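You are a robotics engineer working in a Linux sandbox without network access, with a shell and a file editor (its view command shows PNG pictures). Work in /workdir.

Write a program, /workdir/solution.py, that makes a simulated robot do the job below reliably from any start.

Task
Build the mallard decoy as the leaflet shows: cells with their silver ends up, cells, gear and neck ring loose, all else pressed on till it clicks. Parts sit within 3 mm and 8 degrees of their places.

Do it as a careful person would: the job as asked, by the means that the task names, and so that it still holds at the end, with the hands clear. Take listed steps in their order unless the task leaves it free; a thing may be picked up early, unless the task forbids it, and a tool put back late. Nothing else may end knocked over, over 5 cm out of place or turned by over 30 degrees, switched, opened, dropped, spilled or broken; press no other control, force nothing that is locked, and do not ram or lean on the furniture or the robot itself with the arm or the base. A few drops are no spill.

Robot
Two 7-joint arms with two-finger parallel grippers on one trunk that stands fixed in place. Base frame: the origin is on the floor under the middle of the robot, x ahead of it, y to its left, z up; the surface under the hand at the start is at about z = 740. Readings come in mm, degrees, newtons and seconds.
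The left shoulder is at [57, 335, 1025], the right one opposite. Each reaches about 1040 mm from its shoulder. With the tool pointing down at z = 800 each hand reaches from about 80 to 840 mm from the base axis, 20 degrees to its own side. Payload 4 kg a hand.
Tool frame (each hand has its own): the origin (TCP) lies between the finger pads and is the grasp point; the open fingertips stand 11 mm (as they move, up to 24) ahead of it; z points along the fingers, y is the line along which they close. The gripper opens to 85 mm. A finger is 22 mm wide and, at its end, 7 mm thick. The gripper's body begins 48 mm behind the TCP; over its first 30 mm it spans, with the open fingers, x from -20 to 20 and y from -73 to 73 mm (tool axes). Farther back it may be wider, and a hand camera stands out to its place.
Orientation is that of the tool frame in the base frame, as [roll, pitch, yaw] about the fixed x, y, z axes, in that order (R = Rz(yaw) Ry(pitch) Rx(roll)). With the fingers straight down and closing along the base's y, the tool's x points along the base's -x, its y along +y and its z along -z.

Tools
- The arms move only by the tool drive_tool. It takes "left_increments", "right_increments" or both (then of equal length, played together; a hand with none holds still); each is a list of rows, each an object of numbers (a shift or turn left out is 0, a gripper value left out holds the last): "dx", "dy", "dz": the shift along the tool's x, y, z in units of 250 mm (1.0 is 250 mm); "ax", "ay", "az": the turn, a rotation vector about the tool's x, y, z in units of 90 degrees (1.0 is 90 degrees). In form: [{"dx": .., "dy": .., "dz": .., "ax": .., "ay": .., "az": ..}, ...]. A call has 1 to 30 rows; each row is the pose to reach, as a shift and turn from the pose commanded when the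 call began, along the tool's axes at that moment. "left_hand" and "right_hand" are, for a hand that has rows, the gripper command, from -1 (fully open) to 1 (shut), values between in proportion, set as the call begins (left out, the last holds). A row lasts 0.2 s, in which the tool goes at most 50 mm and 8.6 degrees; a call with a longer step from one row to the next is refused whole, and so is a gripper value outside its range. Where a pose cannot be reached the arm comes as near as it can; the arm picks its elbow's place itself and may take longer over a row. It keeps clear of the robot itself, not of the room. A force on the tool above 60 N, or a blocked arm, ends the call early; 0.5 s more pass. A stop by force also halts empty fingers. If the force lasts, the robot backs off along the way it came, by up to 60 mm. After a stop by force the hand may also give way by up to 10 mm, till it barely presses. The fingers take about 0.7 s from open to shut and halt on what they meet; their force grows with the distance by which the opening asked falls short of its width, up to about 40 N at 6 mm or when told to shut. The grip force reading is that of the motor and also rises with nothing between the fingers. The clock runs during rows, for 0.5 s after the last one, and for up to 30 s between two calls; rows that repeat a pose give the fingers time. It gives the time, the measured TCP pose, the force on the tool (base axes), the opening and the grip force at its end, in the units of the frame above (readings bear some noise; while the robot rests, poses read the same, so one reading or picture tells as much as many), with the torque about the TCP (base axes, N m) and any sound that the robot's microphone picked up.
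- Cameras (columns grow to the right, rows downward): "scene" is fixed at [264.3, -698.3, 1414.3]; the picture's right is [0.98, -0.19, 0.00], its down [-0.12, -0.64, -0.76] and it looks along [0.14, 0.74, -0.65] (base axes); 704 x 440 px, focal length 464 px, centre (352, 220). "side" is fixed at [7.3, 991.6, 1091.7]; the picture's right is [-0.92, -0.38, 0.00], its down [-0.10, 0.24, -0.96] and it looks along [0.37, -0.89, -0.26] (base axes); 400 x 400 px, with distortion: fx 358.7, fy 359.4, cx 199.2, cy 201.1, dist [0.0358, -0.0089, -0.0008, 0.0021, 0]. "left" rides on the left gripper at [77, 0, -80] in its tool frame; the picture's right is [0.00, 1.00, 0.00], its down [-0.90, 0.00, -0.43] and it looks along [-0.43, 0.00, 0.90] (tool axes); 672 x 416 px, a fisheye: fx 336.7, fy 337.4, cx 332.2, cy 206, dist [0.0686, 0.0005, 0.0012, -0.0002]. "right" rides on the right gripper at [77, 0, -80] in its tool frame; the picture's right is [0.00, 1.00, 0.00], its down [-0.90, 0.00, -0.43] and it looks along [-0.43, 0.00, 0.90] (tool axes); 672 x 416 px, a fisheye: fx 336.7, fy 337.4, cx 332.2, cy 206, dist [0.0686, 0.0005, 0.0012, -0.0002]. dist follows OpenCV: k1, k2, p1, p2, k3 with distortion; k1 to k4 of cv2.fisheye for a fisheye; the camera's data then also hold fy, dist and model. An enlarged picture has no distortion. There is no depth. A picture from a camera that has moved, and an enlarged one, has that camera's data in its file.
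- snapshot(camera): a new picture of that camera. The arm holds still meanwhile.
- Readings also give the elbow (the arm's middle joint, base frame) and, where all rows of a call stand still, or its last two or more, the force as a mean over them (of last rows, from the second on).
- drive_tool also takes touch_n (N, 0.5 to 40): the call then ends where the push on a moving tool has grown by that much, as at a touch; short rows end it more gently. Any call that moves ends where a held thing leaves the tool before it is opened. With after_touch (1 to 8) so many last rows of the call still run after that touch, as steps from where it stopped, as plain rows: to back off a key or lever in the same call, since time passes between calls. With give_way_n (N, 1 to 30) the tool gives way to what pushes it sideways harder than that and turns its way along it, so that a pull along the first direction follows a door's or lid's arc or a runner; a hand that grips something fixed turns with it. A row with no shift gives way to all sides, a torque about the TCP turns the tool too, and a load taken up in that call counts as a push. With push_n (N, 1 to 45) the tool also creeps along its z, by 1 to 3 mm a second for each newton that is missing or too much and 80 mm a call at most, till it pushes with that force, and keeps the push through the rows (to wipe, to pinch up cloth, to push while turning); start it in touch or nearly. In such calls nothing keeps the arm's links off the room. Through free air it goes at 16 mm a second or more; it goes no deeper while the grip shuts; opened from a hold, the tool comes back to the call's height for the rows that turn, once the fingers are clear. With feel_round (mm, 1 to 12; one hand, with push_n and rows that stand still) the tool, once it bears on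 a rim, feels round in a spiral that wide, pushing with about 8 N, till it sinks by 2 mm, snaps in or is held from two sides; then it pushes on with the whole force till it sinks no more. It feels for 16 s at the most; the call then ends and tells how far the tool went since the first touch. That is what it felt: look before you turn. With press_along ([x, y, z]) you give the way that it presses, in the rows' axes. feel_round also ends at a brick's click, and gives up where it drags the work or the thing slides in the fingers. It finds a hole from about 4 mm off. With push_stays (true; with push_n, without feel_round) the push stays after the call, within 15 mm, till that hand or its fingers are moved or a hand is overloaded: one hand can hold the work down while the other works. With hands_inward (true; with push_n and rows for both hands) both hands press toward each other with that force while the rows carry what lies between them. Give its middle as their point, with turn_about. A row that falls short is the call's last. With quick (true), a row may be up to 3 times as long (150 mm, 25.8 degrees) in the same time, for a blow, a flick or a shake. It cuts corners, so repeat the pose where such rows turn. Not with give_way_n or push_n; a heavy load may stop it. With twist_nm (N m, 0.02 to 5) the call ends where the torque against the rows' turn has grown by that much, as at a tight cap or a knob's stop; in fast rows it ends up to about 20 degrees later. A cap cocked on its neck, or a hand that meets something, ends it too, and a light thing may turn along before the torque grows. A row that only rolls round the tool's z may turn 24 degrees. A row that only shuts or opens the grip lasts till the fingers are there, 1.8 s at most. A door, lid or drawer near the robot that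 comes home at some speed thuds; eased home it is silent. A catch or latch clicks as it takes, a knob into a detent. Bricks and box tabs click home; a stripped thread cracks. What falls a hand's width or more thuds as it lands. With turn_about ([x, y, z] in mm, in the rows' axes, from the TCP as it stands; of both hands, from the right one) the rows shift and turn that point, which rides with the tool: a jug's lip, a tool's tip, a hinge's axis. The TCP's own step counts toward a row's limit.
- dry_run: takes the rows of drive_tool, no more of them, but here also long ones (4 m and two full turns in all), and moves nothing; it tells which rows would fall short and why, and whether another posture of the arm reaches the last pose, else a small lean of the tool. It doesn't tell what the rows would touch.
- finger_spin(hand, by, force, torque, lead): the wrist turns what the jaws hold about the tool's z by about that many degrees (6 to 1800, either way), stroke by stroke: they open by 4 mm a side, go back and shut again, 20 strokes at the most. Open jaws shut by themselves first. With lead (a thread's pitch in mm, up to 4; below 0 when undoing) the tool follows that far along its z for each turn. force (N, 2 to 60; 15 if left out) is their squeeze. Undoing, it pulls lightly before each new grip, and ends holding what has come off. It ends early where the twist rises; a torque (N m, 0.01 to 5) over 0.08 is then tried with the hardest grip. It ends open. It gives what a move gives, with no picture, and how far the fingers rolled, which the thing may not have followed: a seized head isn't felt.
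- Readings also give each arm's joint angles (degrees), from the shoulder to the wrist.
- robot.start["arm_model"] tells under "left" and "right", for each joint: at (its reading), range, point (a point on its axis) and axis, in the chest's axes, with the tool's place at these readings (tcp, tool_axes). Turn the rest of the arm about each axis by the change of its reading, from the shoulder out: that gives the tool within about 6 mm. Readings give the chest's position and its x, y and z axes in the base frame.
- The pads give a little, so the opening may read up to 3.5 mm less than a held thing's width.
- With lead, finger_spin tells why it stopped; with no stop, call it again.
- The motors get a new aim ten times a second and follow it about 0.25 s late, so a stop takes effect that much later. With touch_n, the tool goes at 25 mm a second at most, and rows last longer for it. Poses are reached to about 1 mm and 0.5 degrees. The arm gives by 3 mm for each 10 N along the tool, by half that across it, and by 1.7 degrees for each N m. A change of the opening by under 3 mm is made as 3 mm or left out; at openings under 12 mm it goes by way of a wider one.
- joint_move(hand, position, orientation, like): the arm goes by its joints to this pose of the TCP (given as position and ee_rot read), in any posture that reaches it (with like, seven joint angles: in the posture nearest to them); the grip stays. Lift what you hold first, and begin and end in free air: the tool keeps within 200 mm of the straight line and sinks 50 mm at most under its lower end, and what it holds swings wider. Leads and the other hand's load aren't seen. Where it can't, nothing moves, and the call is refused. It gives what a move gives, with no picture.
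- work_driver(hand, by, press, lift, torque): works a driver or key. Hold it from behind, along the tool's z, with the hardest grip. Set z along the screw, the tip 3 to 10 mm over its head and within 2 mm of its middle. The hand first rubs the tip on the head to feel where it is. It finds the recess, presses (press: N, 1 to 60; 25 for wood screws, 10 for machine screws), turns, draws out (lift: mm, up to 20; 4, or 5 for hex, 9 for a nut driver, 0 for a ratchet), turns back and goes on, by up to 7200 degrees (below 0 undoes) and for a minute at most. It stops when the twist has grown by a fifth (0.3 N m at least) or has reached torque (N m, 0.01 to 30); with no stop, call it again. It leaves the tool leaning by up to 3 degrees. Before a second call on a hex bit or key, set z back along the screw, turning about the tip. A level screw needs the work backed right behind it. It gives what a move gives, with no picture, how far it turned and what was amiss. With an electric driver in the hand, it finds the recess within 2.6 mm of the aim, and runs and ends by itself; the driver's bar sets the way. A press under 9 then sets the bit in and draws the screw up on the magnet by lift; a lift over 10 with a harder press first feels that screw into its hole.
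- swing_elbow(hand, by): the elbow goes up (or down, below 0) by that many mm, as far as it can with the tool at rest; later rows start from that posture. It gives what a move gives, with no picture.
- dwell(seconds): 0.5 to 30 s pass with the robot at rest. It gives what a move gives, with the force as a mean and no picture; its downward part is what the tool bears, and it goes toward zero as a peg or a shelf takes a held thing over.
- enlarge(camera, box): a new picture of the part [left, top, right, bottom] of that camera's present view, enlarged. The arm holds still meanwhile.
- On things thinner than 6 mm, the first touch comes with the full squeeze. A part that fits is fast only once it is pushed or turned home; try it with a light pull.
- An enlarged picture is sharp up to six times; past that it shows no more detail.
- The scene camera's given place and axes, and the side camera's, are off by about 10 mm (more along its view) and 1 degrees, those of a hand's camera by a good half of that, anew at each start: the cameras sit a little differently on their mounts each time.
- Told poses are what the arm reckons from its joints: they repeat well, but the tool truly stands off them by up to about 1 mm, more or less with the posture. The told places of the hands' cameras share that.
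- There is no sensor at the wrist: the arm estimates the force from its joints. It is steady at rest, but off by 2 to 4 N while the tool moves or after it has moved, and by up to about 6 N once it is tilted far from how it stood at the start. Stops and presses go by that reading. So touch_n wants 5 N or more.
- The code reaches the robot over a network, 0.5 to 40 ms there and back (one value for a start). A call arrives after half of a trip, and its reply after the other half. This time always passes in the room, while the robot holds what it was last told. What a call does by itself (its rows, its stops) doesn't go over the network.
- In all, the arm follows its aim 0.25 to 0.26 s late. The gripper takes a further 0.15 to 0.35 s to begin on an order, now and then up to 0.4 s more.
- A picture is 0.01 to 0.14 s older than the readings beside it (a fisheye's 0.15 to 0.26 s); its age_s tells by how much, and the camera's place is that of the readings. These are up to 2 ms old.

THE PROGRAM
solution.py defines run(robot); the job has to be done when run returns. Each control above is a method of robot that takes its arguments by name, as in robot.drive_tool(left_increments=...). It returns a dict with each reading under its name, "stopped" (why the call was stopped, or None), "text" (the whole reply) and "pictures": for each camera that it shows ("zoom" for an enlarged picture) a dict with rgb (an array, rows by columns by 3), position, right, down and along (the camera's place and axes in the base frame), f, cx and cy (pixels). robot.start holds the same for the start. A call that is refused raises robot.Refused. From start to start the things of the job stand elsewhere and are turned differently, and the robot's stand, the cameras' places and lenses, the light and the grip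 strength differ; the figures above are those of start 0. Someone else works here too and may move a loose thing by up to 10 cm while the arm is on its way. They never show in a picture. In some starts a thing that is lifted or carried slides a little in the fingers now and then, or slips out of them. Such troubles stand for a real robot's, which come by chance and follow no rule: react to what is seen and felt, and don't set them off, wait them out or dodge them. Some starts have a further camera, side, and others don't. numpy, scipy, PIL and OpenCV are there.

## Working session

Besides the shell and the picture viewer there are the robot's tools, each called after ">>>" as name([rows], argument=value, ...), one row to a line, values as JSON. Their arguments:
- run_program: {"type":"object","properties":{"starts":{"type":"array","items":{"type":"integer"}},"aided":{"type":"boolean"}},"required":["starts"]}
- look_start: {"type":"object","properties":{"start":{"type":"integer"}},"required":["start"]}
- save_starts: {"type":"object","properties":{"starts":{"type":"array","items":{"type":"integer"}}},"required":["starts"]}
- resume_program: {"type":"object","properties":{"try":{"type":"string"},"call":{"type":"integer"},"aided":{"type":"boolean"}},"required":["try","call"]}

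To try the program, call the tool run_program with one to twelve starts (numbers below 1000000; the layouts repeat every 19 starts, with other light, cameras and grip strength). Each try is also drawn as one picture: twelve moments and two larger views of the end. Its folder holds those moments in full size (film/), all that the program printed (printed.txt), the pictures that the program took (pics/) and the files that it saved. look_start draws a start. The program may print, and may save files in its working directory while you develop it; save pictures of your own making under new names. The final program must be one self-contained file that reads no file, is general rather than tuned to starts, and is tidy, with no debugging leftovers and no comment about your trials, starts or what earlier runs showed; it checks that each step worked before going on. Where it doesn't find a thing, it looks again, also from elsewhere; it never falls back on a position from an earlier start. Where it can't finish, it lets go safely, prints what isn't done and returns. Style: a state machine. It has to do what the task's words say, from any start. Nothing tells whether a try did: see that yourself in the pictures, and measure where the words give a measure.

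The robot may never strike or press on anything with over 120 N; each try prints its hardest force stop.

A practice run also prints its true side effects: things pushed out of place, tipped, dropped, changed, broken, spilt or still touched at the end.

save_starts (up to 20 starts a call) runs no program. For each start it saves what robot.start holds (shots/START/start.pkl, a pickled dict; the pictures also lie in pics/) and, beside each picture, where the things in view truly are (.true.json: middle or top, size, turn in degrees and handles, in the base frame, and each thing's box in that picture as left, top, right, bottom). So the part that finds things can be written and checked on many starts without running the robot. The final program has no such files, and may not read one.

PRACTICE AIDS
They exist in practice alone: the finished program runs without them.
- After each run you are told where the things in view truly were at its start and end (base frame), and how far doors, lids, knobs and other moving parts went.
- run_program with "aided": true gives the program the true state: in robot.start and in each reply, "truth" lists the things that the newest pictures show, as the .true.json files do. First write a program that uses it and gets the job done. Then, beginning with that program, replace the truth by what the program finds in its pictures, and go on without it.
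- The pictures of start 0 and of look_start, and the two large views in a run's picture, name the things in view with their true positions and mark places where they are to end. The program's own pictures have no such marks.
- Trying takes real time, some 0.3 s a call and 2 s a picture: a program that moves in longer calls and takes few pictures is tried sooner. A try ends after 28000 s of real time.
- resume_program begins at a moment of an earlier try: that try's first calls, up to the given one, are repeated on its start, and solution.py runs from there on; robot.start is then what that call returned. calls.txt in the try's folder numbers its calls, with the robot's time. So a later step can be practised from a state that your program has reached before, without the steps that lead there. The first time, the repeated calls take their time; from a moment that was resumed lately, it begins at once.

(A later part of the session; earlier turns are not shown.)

View /workdir/view/a.png

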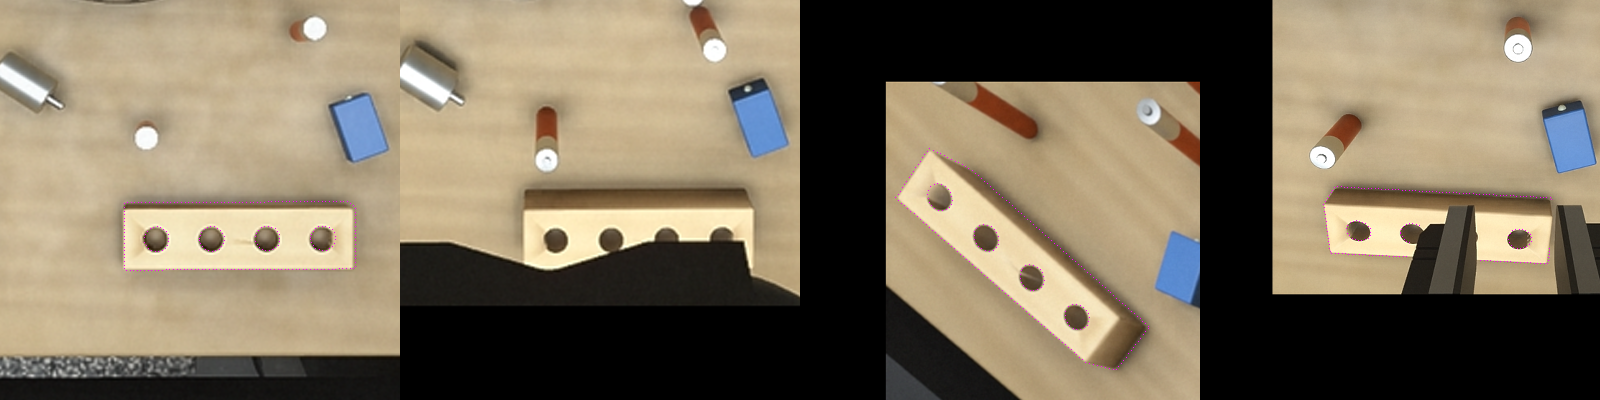

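```bash
cd /workdir && wc -l src/*.py && ls dev runs
```

```text
   92 src/10_math.py
   94 src/20_kin.py
  127 src/30_shapes.py
   44 src/32_hand.py
  250 src/35_parts.py
  307 src/40_vision.py
  273 src/45_scene.py
  199 src/50_arm.py
  183 src/60_planner.py
  375 src/70_job.py
 1944 total
dev:
bp.py
build.sh
bundle.py
common.py
crop.py
data.py
exp1.py
exp2.py
exp3.py
exp4.py
exp5.py
exp_lib.py
fit2_back.pkl
fit2_cell.pkl
fit2_gear.pkl
fit2_head.pkl
fit2_left.pkl
fit2_lid.pkl
fit2_motor.pkl
fit2_receiver.pkl
fit2_ring.pkl
fit2_tail.pkl
fit_back.pkl
fit_cell.pkl
fit_gear.pkl
fit_head.pkl
fit_hull.py
fit_hull2.py
fit_left.pkl
fit_lid.pkl
fit_motor.pkl
fit_parts.py
fit_parts2.py
fit_receiver.pkl
fit_ring.pkl
fit_tail.pkl
fk0.py
hand_ortho.py
hull.pkl
hull2.pkl
layouts.py
lg.sh
lib0.py
lk.py
m2.py
mont.py
mounts.pkl
mr.pkl
mr2.pkl
ortho.py
sm.sh
t1.py
t10.py
t11.py
t12.py
t13.py
t14.py
t15.py
t16.py
t17.py
t18.py
t19.py
t2.py
t3.py
t4.py
t5.py
t6.py
t7.py
t8.py
t9.py
t_kin.py
t_mount.py
t_mount2.py
vis.py
wrap.py
x0.py
x1.py
x2.py

runs:
002_start1
003_start1
004_start3
005_start3
006_start3
007_start3
008_start3
009_start3
010_start0
010_start1
010_start11
010_start2
010_start4
010_start6
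011_start5
012_start5
013_start5
014_start5
015_start5
016_start5
017_start5
018_start5
019_start0
019_start1
019_start2
019_start3
019_start4
019_start6
```

```bash
cd /workdir && cat src/40_vision.py
```

```text
# ----------------------------------------------------------------------------
# Fitting bodies to the edges in pictures
# ----------------------------------------------------------------------------


class Sight:
    """A pinhole camera on a hand, with the things that may hide others from it."""

    def __init__(self, tool, mount, opening, focal=300.0, middle=(360.0, 180.0), size=(720, 360)):
        self.tool, self.camera = tool, tool @ mount
        self.focal, self.middle, self.size = focal, np.array(middle), np.array(size)
        self.blockers = [(hand_body(opening), tool)]

    def project(self, points):
        local = (points - self.camera[:3, 3]) @ self.camera[:3, :3]
        return self.focal * local[..., :2] / np.maximum(local[..., 2:], 1.0) + self.middle

    def onto_level(self, pixels, z):
        """Where the rays of pixels meet the level z."""
        flat = (np.asarray(pixels, float) - self.middle) / self.focal
        rays = flat @ self.camera[:3, :2].T + self.camera[:3, 2]
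        return self.camera[:3, 3] + rays * (z - self.camera[2, 3]) / np.minimum(rays[..., 2:], -0.05)

    def scale(self, point):
        """Pixels per millimetre at a point."""
        return self.focal / np.maximum((point - self.camera[:3, 3]) @ self.camera[:3, 2], 30.0)

    def frames(self, points):
        pixels = self.project(points)
        return ((pixels > 4.0) & (pixels < self.size - 5.0)).all(-1)

    def hidden(self, points, margin=1.0):
        hidden = np.zeros(len(points), bool)
        for body, place in self.blockers:
            into = inverse(place)
            eye, local = apply(into, self.camera[:3, 3]), apply(into, points)
            near = np.linalg.norm(np.cross(unit(local - eye), body.centre - eye), axis=1) < body.radius + margin
            if (near & ~hidden).any():
                hidden[near] |= body.hides(eye, local[near], margin)
        return hidden


class View(Sight):
    """A sight with its picture."""

    FAINT_EDGE = 0.16
    ORIENTATIONS = 8
    WOOD = np.array([0.82, 0.686, 0.49], np.float32)
    # Hue, saturation and value of each colour, once the picture is balanced on the table's wood.
    COLOURS = {
        "red": ((-15, 0.38, 0.3), (11.5, 1.0, 9.0)),
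        "orange": ((12, 0.6, 0.25), (25, 1.0, 0.85)),
        "chestnut": ((8, 0.3, 0.22), (23, 0.6, 0.68)),
        "taupe": ((12, 0.12, 0.25), (45, 0.33, 0.74)),
        "wood": ((28, 0.3, 0.5), (41, 0.55, 1.05)),
        "yellow": ((43, 0.35, 0.7), (68, 1.0, 9.0)),
        "pale": ((37.5, 0.13, 0.86), (68, 0.38, 9.0)),
        "green": ((105, 0.18, 0.12), (165, 1.0, 0.9)),
        "blue": ((198, 0.25, 0.2), (222, 1.0, 9.0)),
        "violet": ((223, 0.17, 0.4), (250, 1.0, 9.0)),
        "black": ((-60, 0.0, 0.0), (300, 0.34, 0.43)),
        "steel": ((-60, 0.0, 0.5), (300, 0.22, 9.0)),
        "white": ((-60, 0.0, 0.76), (300, 0.2, 9.0)),
    }

    def __init__(self, picture, tool, mount, opening):
        self.rgb = picture["rgb"]
        super().__init__(tool, mount, opening, picture["f"], (picture["cx"] - 0.5, picture["cy"] - 0.5), self.rgb.shape[1::-1])
        tone = cv2.GaussianBlur(np.sqrt(self.rgb.astype(np.float32) + 8.0), (0, 0), 1.3)
        gx, gy = (cv2.Sobel(tone, -1, *order, scale=1 / 8) for order in ((1, 0), (0, 1)))
        self.tensor = np.dstack([(gx * gx).sum(2), (gx * gy).sum(2), (gy * gy).sum(2)])
        self.coarse_maps = {}

    @cached_property
    def hsv(self):
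        rgb = cv2.GaussianBlur(self.rgb.astype(np.float32) / 255.0, (0, 0), 1.0)
        wood = cv2.inRange(cv2.cvtColor(rgb, cv2.COLOR_RGB2HSV), (22, 0.22, 0.45), (50, 0.6, 1.0)) > 0
        if wood.mean() > 0.05:
            rgb *= self.WOOD / np.median(rgb[wood], 0)
        hsv = cv2.cvtColor(rgb, cv2.COLOR_RGB2HSV)
        hsv[..., 0] = (hsv[..., 0] + 60.0) % 360.0 - 60.0
        return hsv

    def mask(self, colour, blockers=None):
        """The pixels of a colour, but for those of the blockers."""
        mask = cv2.inRange(self.hsv, *self.COLOURS[colour])
        for body, place in self.blockers if blockers is None else blockers:
            for solid in body.solids:
                pixels = np.clip(self.project(apply(place, solid)), -1e4, 1e4).astype(np.int32)
                outline = cv2.convexHull(pixels)
                cv2.fillConvexPoly(mask, outline, 0)
                cv2.polylines(mask, [outline], True, 0, 5)
        return mask

    def sample(self, image, points):
        """What an image of the picture's size holds at points; 0 beyond its border."""
        pixels = np.clip(np.rint(self.project(points)) + 1, 0, self.size + 1).astype(int)
        return np.pad(image, 1)[pixels[..., 1], pixels[..., 0]]

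    @cached_property
    def over_table(self):
        """The pixels within the outline of the broad stretches of wood."""
        wood = cv2.morphologyEx(cv2.inRange(self.hsv, *self.COLOURS["wood"]), cv2.MORPH_OPEN, np.ones((9, 9), np.uint8))
        _, labels, stats, _ = cv2.connectedComponentsWithStats(wood)
        areas = stats[:, cv2.CC_STAT_AREA] * (np.arange(len(stats)) > 0)
        broad = cv2.findNonZero((areas > 0.2 * areas.max())[labels].astype(np.uint8))
        if broad is None or self.scale(self.onto_level(self.size / 2, TABLE_Z)) > 1.8:
            return np.ones(wood.shape, bool)
        return cv2.fillConvexPoly(np.zeros_like(wood), cv2.convexHull(broad), 1) > 0

    def patches(self, colour):
        """The middle and the area, in pixels, of each patch of a colour on the table."""
        mask = cv2.morphologyEx(self.mask(colour), cv2.MORPH_OPEN, np.ones((3, 3), np.uint8))
        _, _, stats, middles = cv2.connectedComponentsWithStats(mask)
        middles, areas = middles[1:], stats[1:, cv2.CC_STAT_AREA]
        on_table = self.over_table[middles[:, 1].astype(int), middles[:, 0].astype(int)]
        return middles[on_table], areas[on_table]

    @staticmethod
    def across(tensor, nx, ny):
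        """The squared contrast of edges that face the way (nx, ny)."""
        along = tensor[..., 0] * nx * nx + 2 * tensor[..., 1] * nx * ny + tensor[..., 2] * ny * ny
        return np.maximum(4 * along - 3 * (tensor[..., 0] + tensor[..., 2]), 0.0)

    def coarse_edges(self, cell):
        """Edge evidence for each orientation, on a grid of cells that many pixels wide."""
        if cell not in self.coarse_maps:
            maps = []
            for t in np.arange(self.ORIENTATIONS) * np.pi / self.ORIENTATIONS:
                contrast = self.across(self.tensor, np.float32(math.cos(t)), np.float32(math.sin(t)))
                evidence = cv2.dilate(contrast / (contrast + np.float32(4 * self.FAINT_EDGE ** 2)),
                                      np.ones((cell | 1, cell | 1), np.uint8))[::cell, ::cell]
                maps.append(np.pad(cv2.GaussianBlur(evidence, (3, 3), 0.7), 1, constant_values=0.1))
            self.coarse_maps[cell] = np.array(maps)
        return self.coarse_maps[cell]

    def edges_near(self, pixels, normals, reach, keep=5):
        """Offsets and strengths of the edges that cross each normal within reach pixels."""
        steps = np.arange(-reach - 1, reach + 2, dtype=np.float32)
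        grid = (pixels[:, None] + steps[:, None] * normals[:, None]).astype(np.float32)
        tensor = cv2.remap(self.tensor, grid, None, cv2.INTER_LINEAR)
        contrast = np.sqrt(self.across(tensor, normals[:, :1], normals[:, 1:]))
        before, here, after = contrast[:, :-2], contrast[:, 1:-1], contrast[:, 2:]
        strength = np.where((here > before) & (here >= after), here ** 2 / (here ** 2 + self.FAINT_EDGE ** 2), 0.0)
        offsets = steps[1:-1] + 0.5 * (before - after) / np.minimum(before - 2 * here + after, -1e-6)
        best = np.argsort(-strength * (1.0 - 0.5 * np.abs(steps[1:-1]) / reach), 1)[:, :keep]
        return np.take_along_axis(offsets, best, 1), np.take_along_axis(strength, best, 1)


def trace(view, body, place, count, framed=True):
    """About count points on the visible edges of a body, and the edges' normals in the picture.

    Also gives the share of the edges that is neither hidden by other things nor out of the picture,
    and their length in pixels.
    """
    vertices = apply(place, body.vertices)
    pixels = view.project(vertices)
    loops = [loop[cv2.convexHull(pixels[loop].astype(np.float32), returnPoints=False)[:, 0]]
             for loop in body.outlines] + body.lines
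    starts, ends = np.concatenate(loops), np.concatenate([np.roll(loop, -1) for loop in loops])
    chords = pixels[ends] - pixels[starts]
    lengths = np.linalg.norm(chords, axis=1)
    reached = np.cumsum(lengths)
    marks = (np.arange(count) + 0.5) * reached[-1] / count
    side = np.searchsorted(reached, marks)
    back = ((reached[side] - marks) / lengths[side])[:, None]
    points = vertices[ends[side]] * (1 - back) + vertices[starts[side]] * back
    into = inverse(place)
    own = ~body.hides(apply(into, view.camera[:3, 3]), apply(into, points))
    seen = own & ~view.hidden(points) & (view.frames(points) | (not framed))
    normals = unit(chords[side] @ [[0.0, 1.0], [-1.0, 0.0]])
    return points[seen], normals[seen], seen.sum() / max(own.sum(), 1), reached[-1] * seen.mean()


def lattice(span, pitch):
    """The points of a grid that reaches that far each way along each axis."""
    ranges = [np.linspace(-s, s, 2 * math.ceil(s / p - 0.3) + 1) if s > 0.3 * p else np.zeros(1)
              for s, p in np.broadcast(span, pitch)]
    return np.stack(np.meshgrid(*ranges), -1).reshape(-1, len(ranges))


def twisted(place, axes, twists):
    """The pose, turned about the axes by each rotation vector."""
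    return [axes @ from_step(np.r_[0.0, 0.0, 0.0, twist]) @ inverse(axes) @ place for twist in twists]


def sweep(views, body, places, shifts, step, apart, keep):
    """The best of the poses at their best shifts, judged to about step mm; they differ by apart degrees or more."""
    cells = [max(round(step * view.scale(apply(places[0], body.centre))), 2) for view in views]
    found = []
    for place in places:
        merits = []
        for view, cell in zip(views, cells):
            maps = view.coarse_edges(cell)
            points, normals, *_ = trace(view, body, place, int(60 + 25 * len(body.lines) ** 0.8), framed=False)
            slants = np.rint(np.arctan2(normals[:, 1], normals[:, 0]) / np.pi * len(maps)).astype(int) % len(maps)
            spots = np.rint(view.project(points + shifts[:, None]) / cell).astype(int) + 1
            spots = np.clip(spots, 0, np.array(maps.shape[:0:-1]) - 1)
            merits.append(maps[slants, spots[..., 1], spots[..., 0]])
        if np.hstack(merits).shape[1] >= 10 * len(views):
            merit = np.hstack(merits).mean(1)
            found.append((merit.max(), shift(*shifts[merit.argmax()]) @ place))
    best = []
    for _, place in sorted(found, key=lambda f: -f[0]):
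        if len(best) < keep and all(gap(place, other)[1] > apart for other in best):
            best.append(place)
    return best


@dataclass(eq=False)
class Fit:
    """A body's pose, how well a picture bears it out (0 to 1), and how much of it the picture shows."""

    place: np.ndarray
    support: float = 0.0
    share: float = 0.0
    length: float = 0.0
    information: np.ndarray = None

    @property
    def telling(self):
        """Whether the picture shows enough of the body to judge by."""
        return self.share > 0.5 or self.length > 220.0

    @property
    def evidence(self):
        """Millimetres of edge that speak for the pose, less those that speak against it."""
        return (self.support - 0.45) * self.length


def measure(view, body, place, axes, reach, count):
    """For points on a body's edges: how they move with each step along the axes, and the edges near them (mm)."""
    points, normals, share, length = trace(view, body, place, count)
    if len(points) < 12:
        return None
    scale, pixels = view.scale(apply(place, body.centre)), view.project(points)
    moves = [axes[:3, k] for k in range(3)]
    moves += [np.cross(axes[:3, k], points - axes[:3, 3]) * np.pi / 180 for k in range(3)]
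    rows = np.stack([((view.project(points + 0.01 * m) - pixels) * normals).sum(1) for m in moves], 1)
    offsets, strengths = view.edges_near(pixels, normals, math.ceil(reach * scale) + 2)
    return rows / (0.01 * scale), offsets / scale, strengths, [share], [length / scale]


def refine(views, body, place, axes, spread, reach=2.0, count=400):
    """Pulls a pose onto the edges within reach mm; spread tells how far it may be off along the axes."""
    prior, stiffness = place, np.diag(1.0 / np.maximum(spread, 1e-3) ** 2)
    noise = max(body.roughness, 0.9 / np.mean([view.scale(apply(place, body.centre)) for view in views]))
    for width in (max(reach, 3 * noise), max(reach / 3, 2 * noise), 2 * noise):
        measures = [m for view in views if (m := measure(view, body, place, axes, 2 * width, count))]
        if not measures:
            return Fit(prior)
        rows, offsets, strengths, shares, lengths = map(np.concatenate, zip(*measures))
        strayed = to_step(inverse(axes) @ place @ inverse(prior) @ axes)
        step = np.zeros(6)
        for sigma in np.geomspace(width, max(width / 3, noise), 8):
            match = strengths * np.exp(-0.5 * ((offsets - (rows @ step)[:, None]) / sigma) ** 2)
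            weights = match / (match.sum(1, keepdims=True) + 0.15) * 30.0 / (count * noise ** 2)
            information = rows.T @ (rows * weights.sum(1)[:, None])
            step = np.linalg.solve(information + stiffness, rows.T @ (weights * offsets).sum(1) - stiffness @ strayed)
        place = axes @ from_step(step) @ inverse(axes) @ place
    misfit = (offsets - (rows @ step)[:, None]) / max(0.3, 1.5 * noise)
    support = (strengths * np.exp(-0.5 * misfit ** 2)).max(1).mean()
    return Fit(place, support, shares.max(), lengths.sum(), information)


def hunt(view, body, guess, axes, span, spread, keep=3):
    """The best fit round a guess: span gives the shifts and turns along the axes."""
    middle = apply(guess, body.centre)
    step = max(3.0 / view.scale(middle), 1.0, body.radius / 30.0, max(span[:3]) / 14.0)
    pitch = math.degrees(1.5 * step / (body.radius + np.linalg.norm(middle - axes[:3, 3])))
    places = sweep([view], body, twisted(guess, axes, lattice(span[3:], pitch)),
                   lattice(span[:3], step) @ axes[:3, :3].T, step, 2.5 * pitch, keep)
    pivots = [shift(*(apply(place @ inverse(guess), axes[:3, 3]) - axes[:3, 3])) @ axes for place in places]
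    fits = [refine([view], body, place, pivot, spread, 1.3 * step) for place, pivot in zip(places, pivots)]
    return max(fits, key=lambda f: f.evidence, default=Fit(guess))


def tumble(views, body, attitudes, points, spread):
    """The best fit in any of the attitudes, or between them, with their origin near one of the points."""
    middle, pitch, step = points.mean(0), ATTITUDE_PITCH, body.radius / 7.0
    places = sweep(views, body, [shift(*middle) @ a for a in attitudes], points - middle, step, 1.0, 12)
    for keep in (5, 3):
        pitch, step = pitch / 2.5, step / 1.8
        places = [near for place in places
                  for near in twisted(place, shift(*apply(place, body.centre)), lattice([pitch] * 3, pitch))]
        places = sweep(views, body, places, lattice([2 * step] * 3, step), step, 3 * pitch, keep) if places else []
    fits = [refine(views, body, place, shift(*apply(place, body.centre)), spread, 2 * step) for place in places]
    return max(fits, key=lambda f: f.evidence, default=Fit(np.eye(4)))


def calibrate(views, fits, axes):
    """The camera's mount that lets free fits of one thing on the table agree, and their worst misfit."""
    loose = np.diag([0.3, 0.3, 0.3, 0.03, 0.03, 0.03]) ** 2
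    weights = [np.linalg.cholesky(np.linalg.inv(np.linalg.inv(f.information + 1e-6 * np.eye(6)) + loose)).T for f in fits]
    level = shift(*fits[0].place[:2, 3], TABLE_Z) @ turn(Z, heading(fits[0].place[:, 0]))

    def misfits(x):
        mount, place = CAMERA_MOUNT @ from_step(x[:6]), level @ from_step(x[6:])
        steps = [to_step(inverse(axes) @ v.tool @ mount @ inverse(v.camera) @ f.place @ inverse(place) @ axes)
                 for v, f in zip(views, fits)]
        return np.concatenate([x / [6, 6, 6, 0.6, 0.6, 0.6, 50, 50, 0.4, 0.05, 0.05, 10],
                               *(w @ step for w, step in zip(weights, steps))])

    found = least_squares(misfits, np.zeros(12))
    return CAMERA_MOUNT @ from_step(found.x[:6]), np.abs(found.fun[12:]).max()
```

```bash
cd /workdir && cat src/45_scene.py
```

```text
# ----------------------------------------------------------------------------
# What stands where
# ----------------------------------------------------------------------------


class Terrain:
    """The heights of what stands on the table, as maps that widen it by several margins."""

    CELL = 2.0
    CORNER = np.array([0.0, -900.0])
    SHAPE = np.array([650, 900])
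    MARGINS = (2, 4, 8, 14, 30)

    def __init__(self, bodies, floor=0.0):
        heights = np.full(self.SHAPE, floor, np.float32)
        for body, place in bodies:
            points = apply(place, body.skin)
            np.maximum.at(heights, self.cells(points), (points[:, 2] - TABLE_Z).astype(np.float32))
        self.maps = {}
        for margin in self.MARGINS:
            side = 2 * round(margin / self.CELL) + 1
            shape = cv2.MORPH_RECT if side == 3 else cv2.MORPH_ELLIPSE
            self.maps[margin] = cv2.dilate(heights, cv2.getStructuringElement(shape, (side, side)))

    def cells(self, points):
        cells = np.clip(((points[..., :2] - self.CORNER) / self.CELL).astype(int), 0, self.SHAPE - 1)
        return cells[..., 0], cells[..., 1]

    def headroom(self, points, margin):
        """How far the lowest of the points (last axis but one) stays above the widened things."""
        return (points[..., 2] - TABLE_Z - self.maps[margin][self.cells(points)]).min(-1)

    def elbow_room(self, points):
        """How far each point on the table is from the nearest thing."""
        free = cv2.distanceTransform((self.maps[2] == 0).astype(np.uint8), cv2.DIST_L2, 5)
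        return free[self.cells(points)] * self.CELL


@dataclass(eq=False)
class Thing:
    kind: Kind
    place: np.ndarray = None    # where it was last seen
    seen: bool = False          # whether it is taken to be there still
    on_hull: np.ndarray = None  # its pose in the hull's frame while it rides on the hull
    in_hand: np.ndarray = None  # its pose in the tool's frame while it is held
    seat: np.ndarray = None     # the seat in which it has been fitted
    conviction: float = 0.3     # how much speaks for the way round that it is taken to lie
    attempts: int = 0

    @property
    def middle(self):
        return apply(self.place, self.kind.body.centre)

    @property
    def on_table(self):
        return self.on_hull is None and self.in_hand is None

    def overlaps(self, body, place):
        """Whether it is known to stand where a body would be."""
        if not self.seen or self.in_hand is not None:
            return False
        own, points = self.kind.body, apply(inverse(self.place) @ place, np.vstack([body.skin[::5], body.centre]))
        near = points[np.linalg.norm(points - own.centre, axis=1) < own.radius]
        return own.distance(near).min(initial=0.0) < -2.0


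class Scene:
    # How far a pose may be off along and about each axis before a picture is taken.
    ON_TABLE = (4.0, 4.0, 1.0, 0.1, 0.1, 5.0)
    ASKEW = (3.0, 3.0, 2.0, 4.0, 4.0, 4.0)
    CLOSE_UP = (1.5, 1.5, 0.6, 0.15, 0.15, 0.7)
    IN_HAND = (1.2, 0.4, 0.6, 1.0, 2.0, 1.0)
    IN_SEAT = (0.4, 0.4, 2.0, 0.5, 0.5, 3.0)
    FOUND, KEPT = 0.52, 0.42

    def __init__(self):
        self.hull, self.leaflet = Thing(HULL), Thing(LEAFLET)
        self.parts = [Thing(kind) for step in STEPS for kind in step]
        self.others = [Thing(BLOCK), Thing(TIN), Thing(TIN)]
        self.things = [self.hull, self.leaflet, *self.parts, *self.others]
        self.laden_hull = HULL.body
        self.borders = None

    def body(self, kind):
        return self.laden_hull if kind is HULL else kind.body

    @property
    def riders(self):
        return [part for part in self.parts if part.on_hull is not None]

    def terrain(self, *without):
        """What stands on the table; until it is staked out, the tallest thing may stand anywhere."""
        return Terrain([(t.kind.body, t.place) for t in self.things if t.place is not None and t.in_hand is None and t not in without],
                       LEAFLET.body.points[:, 2].max() if self.borders is None else 0.0)

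    def put(self, thing, place):
        """Notes where a thing stands on the table."""
        thing.place, thing.seen = place, True
        for rider in self.riders:
            rider.place = self.hull.place @ rider.on_hull

    def board(self, part, on_hull):
        """Notes where a part rides on the hull, or with None that it doesn't."""
        part.on_hull = on_hull
        if on_hull is not None:
            part.place, part.seen = self.hull.place @ on_hull, True
        self.laden_hull = HULL.body.carrying([(t.kind.body, t.on_hull) for t in self.riders])

    def screen(self, view, without=None):
        """The view, with the other things that are known as its blockers."""
        riders_apart = self.hull.seen and without is not self.hull
        view.blockers[1:] = [(t.kind.body, t.place if t.in_hand is None else view.tool @ t.in_hand) for t in self.things
                             if t.seen and t is not without and (t.on_hull is None or riders_apart)]
        return view

    def candidates(self, view, kind, slack):
        """Fits of a kind in its rests, on the patches of its key colours."""
        for colour, point, least, most in kind.keys:
            pixels, areas = view.patches(colour)
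            for rest in kind.rests:
                key = apply(rest, point)
                spots = view.onto_level(pixels, TABLE_Z + key[2])
                sizes = areas / view.scale(spots) ** 2
                likely = (sizes > least) & (sizes < most) & (np.abs(spots[:, :2] - [650, 0]) < [500, 780]).all(1)
                reach = slack + 5.0 + 0.25 * math.sqrt(most)
                yaw = 180.0 / kind.turns if abs(rest[2, 2]) > 0.99 else 180.0
                for spot in spots[likely]:
                    yield hunt(view, self.body(kind), shift(*(spot - key)) @ rest, shift(*spot), (reach, reach, 0, 0, 0, yaw),
                               np.add(self.ON_TABLE, [0, 0, slack, 0, 0, 0]))

    def strays(self, views, kind, around):
        """Fits of a part in any pose, also on top of something, where its colour shows in all views of a place."""
        (colour, core), radius = kind.core or kind.keys[0][:2], kind.body.radius
        points = around + 90.0 * Z + lattice((220.0, 220.0, 88.0), radius / 7.0)
        points = points[self.terrain().headroom(points[:, None], 30) < 1.5 * radius]
        for view in views:
            alike = view.blockers[:1] + [(body, place) for body, place in view.blockers if body in (kind.body, LEAFLET.body)]
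            side = round(9.0 * view.scale(around))
            points = points[view.sample(cv2.blur(view.mask(colour, alike), (side, side)), points) > 50]
        tiles = np.floor(points[:, :2] / (3.0 * radius)) @ [1000, 1]
        names, counts = np.unique(tiles, return_counts=True)
        for name in names[np.argsort(-counts)[:8]]:
            yield tumble(views, kind.body, [a @ shift(*np.negative(core)) for a in kind.attitudes], points[tiles == name], self.ASKEW)

    def settle(self, view, kind, place, reach=3.0):
        """The fit near a pose in which a thing has come to rest."""
        place, spread = (place, self.ASKEW) if kind.askew(place) else (kind.level(place), self.ON_TABLE)
        return refine([view], self.body(kind), place, shift(*apply(place, kind.body.centre)), spread, reach)

    def detect(self, views, kind, slack=0.0, around=None):
        """Finds the missing things of a kind where the views together speak most for them; around a point, in any pose."""
        missing = [t for t in self.things if t.kind is kind and not t.seen and t.on_table]
        found = []
        for view in [self.screen(view) for view in views if missing]:
            for fit in self.candidates(view, kind, slack):
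                if fit.support > self.FOUND and fit.telling:
                    others = [self.settle(v, kind, kind.level(fit.place), 4.0) for v in views if v is not view]
                    found.append((fit.evidence + sum(f.evidence for f in others), fit.place, self.things))
        if missing and kind.seats and around is not None and len(views) > 1:
            alike = [t for t in self.parts if t.kind is kind]
            found += [(fit.evidence, fit.place, alike) for fit in self.strays(views, kind, around) if fit.support > self.FOUND]
        for evidence, place, rivals in sorted(found, key=lambda f: -f[0]):
            if missing and evidence > 0.0 and not any(t.overlaps(kind.body, place) for t in rivals):
                thing = min(missing, key=lambda t: 1e3 if t.place is None else gap(t.place, place)[0])
                missing.remove(thing)
                self.put(thing, place)
                thing.conviction = Thing.conviction
                for view in views:
                    self.tell_ends(self.screen(view, thing), thing)

    def tell_ends(self, view, thing):
        """Turns a thing end for end in the mind where the views of its token speak for that."""
        kind = thing.kind
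        if kind.token is None:
            return
        colour, marks = kind.token
        for sign, place in ((1.0, thing.place), (-1.0, thing.place @ kind.end_for_end)):
            eye, points = apply(inverse(place), view.camera[:3, 3]), apply(place, marks)
            points = points[view.frames(points) & ~view.hidden(points) & ~kind.body.hides(eye, marks + 1.2 * unit(eye - marks))]
            if len(points):
                share = view.sample(view.mask(colour, ()), points).mean() / 255.0
                thing.conviction += sign * min(10.0 * share - 1.0, 1.0) * len(np.unique(view.project(points).round(), axis=0)) / 60.0
        if thing.conviction < 0.0:
            thing.conviction, thing.place = -thing.conviction, thing.place @ kind.end_for_end
            if thing.on_hull is not None:
                self.board(thing, thing.on_hull @ kind.end_for_end)

    def follow(self, view, thing):
        """Refits a thing on the table; tells whether the view shows it. One that should show but doesn't goes missing."""
        fit = self.settle(self.screen(view, thing), thing.kind, thing.place)
        if fit.telling and fit.support > self.KEPT:
            self.put(thing, fit.place)
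            self.tell_ends(view, thing)
        elif fit.telling:
            thing.seen = False
            if not thing.kind.askew(thing.place):
                self.detect([view], thing.kind)
        return fit.telling and thing.seen

    def update(self, view, without=None):
        """Follows the things on the table whose middles a view frames."""
        for thing in self.things:
            if thing.seen and thing.on_table and thing not in (self.leaflet, without) and view.frames(thing.middle):
                self.follow(view, thing)

    def follow_hull(self, view, point):
        """Refits the hull with the picture's own measure round a point on it; tells whether it is still there."""
        fit = refine([self.screen(view, self.hull)], self.laden_hull, self.hull.place, shift(*point), self.CLOSE_UP, 2.5, 1500)
        if fit.support > self.KEPT:
            self.put(self.hull, fit.place)
        return fit.support > self.KEPT or fit.length < 60.0

    def follow_load(self, view, part):
        """Refits a part in the hand, where it may have slid; tells whether the view shows it."""
        body, guess = part.kind.body, view.tool @ part.in_hand
        self.screen(view, part)
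        fit = refine([view], body, guess, view.tool, self.IN_HAND, 1.5, 700)
        slid = hunt(view, body, guess, view.tool, (8, 0, 12, 0, 30, 0), 2.0 * np.array(self.IN_HAND), keep=2)
        fit = slid if slid.support > fit.support + 0.1 and slid.evidence > fit.evidence else fit
        if fit.support > self.KEPT:
            part.in_hand = inverse(view.tool) @ fit.place
        return fit.support > self.KEPT

    def follow_rider(self, view, part):
        """Refits a part in or over its seat; tells whether the view shows it there."""
        self.screen(view, part)
        half = part.kind.entry / 2
        guess = self.hull.place @ part.on_hull
        guess[2, 3] += part.kind.seats[0][2, 3] + half - part.on_hull[2, 3]
        fit = hunt(view, part.kind.body, guess, guess, (0, 0, half + 3.0, 0, 0, 8.0 * (part.kind.turns < ROUND)), self.IN_SEAT)
        fit = refine([view], part.kind.body, fit.place, fit.place, self.IN_SEAT, 1.0, 700)
        if fit.support > self.KEPT:
            self.board(part, inverse(self.hull.place) @ fit.place)
            self.tell_ends(view, part)
        return fit.support > self.KEPT

    def find_leaflet(self, views):
        """Sets the leaflet where white lies within its sheet and wood round it."""
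        across, up = (g.ravel() for g in np.meshgrid(np.linspace(-204, 204, 13), [0.02, 0.06, 0.3, 0.6, 0.95]))
        inside = np.column_stack([152 * up, across, 265 * up])
        outside = np.vstack([[(-7, y, 0) for y in np.linspace(-204, 204, 13)],
                             [(152 * u, y, 265 * u) for u in (0.0, 0.1, 0.6, 0.9) for y in (-218, 218)]])
        points, within = np.vstack([inside, outside]), np.arange(len(inside) + len(outside)) < len(inside)
        masks = [[cv2.blur(self.screen(v, self.leaflet).mask(colour), (5, 5)) / 255.0 for colour in ("white", "wood")]
                 for v in views]
        best = np.array([750.0, 0.0, 0.0])
        for span in ((260, 360, 14), (24, 36, 4), (5, 7, 1)):
            grid = best + np.stack(np.meshgrid(*(np.linspace(-s, s, n) for s, n in zip(span, (21, 21, 7)))), -1).reshape(-1, 3)
            places = np.array([shift(x, y, TABLE_Z) @ turn(Z, yaw) for x, y, yaw in grid])
            merit = 0.0
            for view, (white, wood) in zip(views, masks):
                merit = (merit + view.sample(white, apply(places, points)) @ np.where(within, 0.5, -1.0)
                         + view.sample(wood, apply(places, points)) @ np.where(within, -3.0, 0.5))
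            best = grid[merit.argmax()]
        if merit.max() > 15.0:
            self.put(self.leaflet, places[merit.argmax()])

    def stake_out(self):
        """Takes the ground between the things that stand on the table for table."""
        self.borders = ConvexHull([t.middle[:2] for t in self.things if t.seen]).equations

    def overstep(self, points):
        """How far each point lies outside of the ground that is known to be table."""
        return (points[..., :2] @ self.borders[:, :2].T + self.borders[:, 2]).max(-1)

    def free_spots(self, terrain, radius):
        """The freest point in each square of the table before the robot, if that much is free round it."""
        squares = np.array([(x, y) for x in (260.0, 390.0, 520.0) for y in np.arange(-390.0, 390.0, 130.0)])
        points = squares[:, None] + np.stack(np.meshgrid(*[np.arange(0.0, 130.0, 10.0)] * 2), -1).reshape(-1, 2)
        room = terrain.elbow_room(points) * (self.overstep(points) < 0.0)
        return points[np.arange(len(points)), room.argmax(1)][room.max(1) > radius]
```

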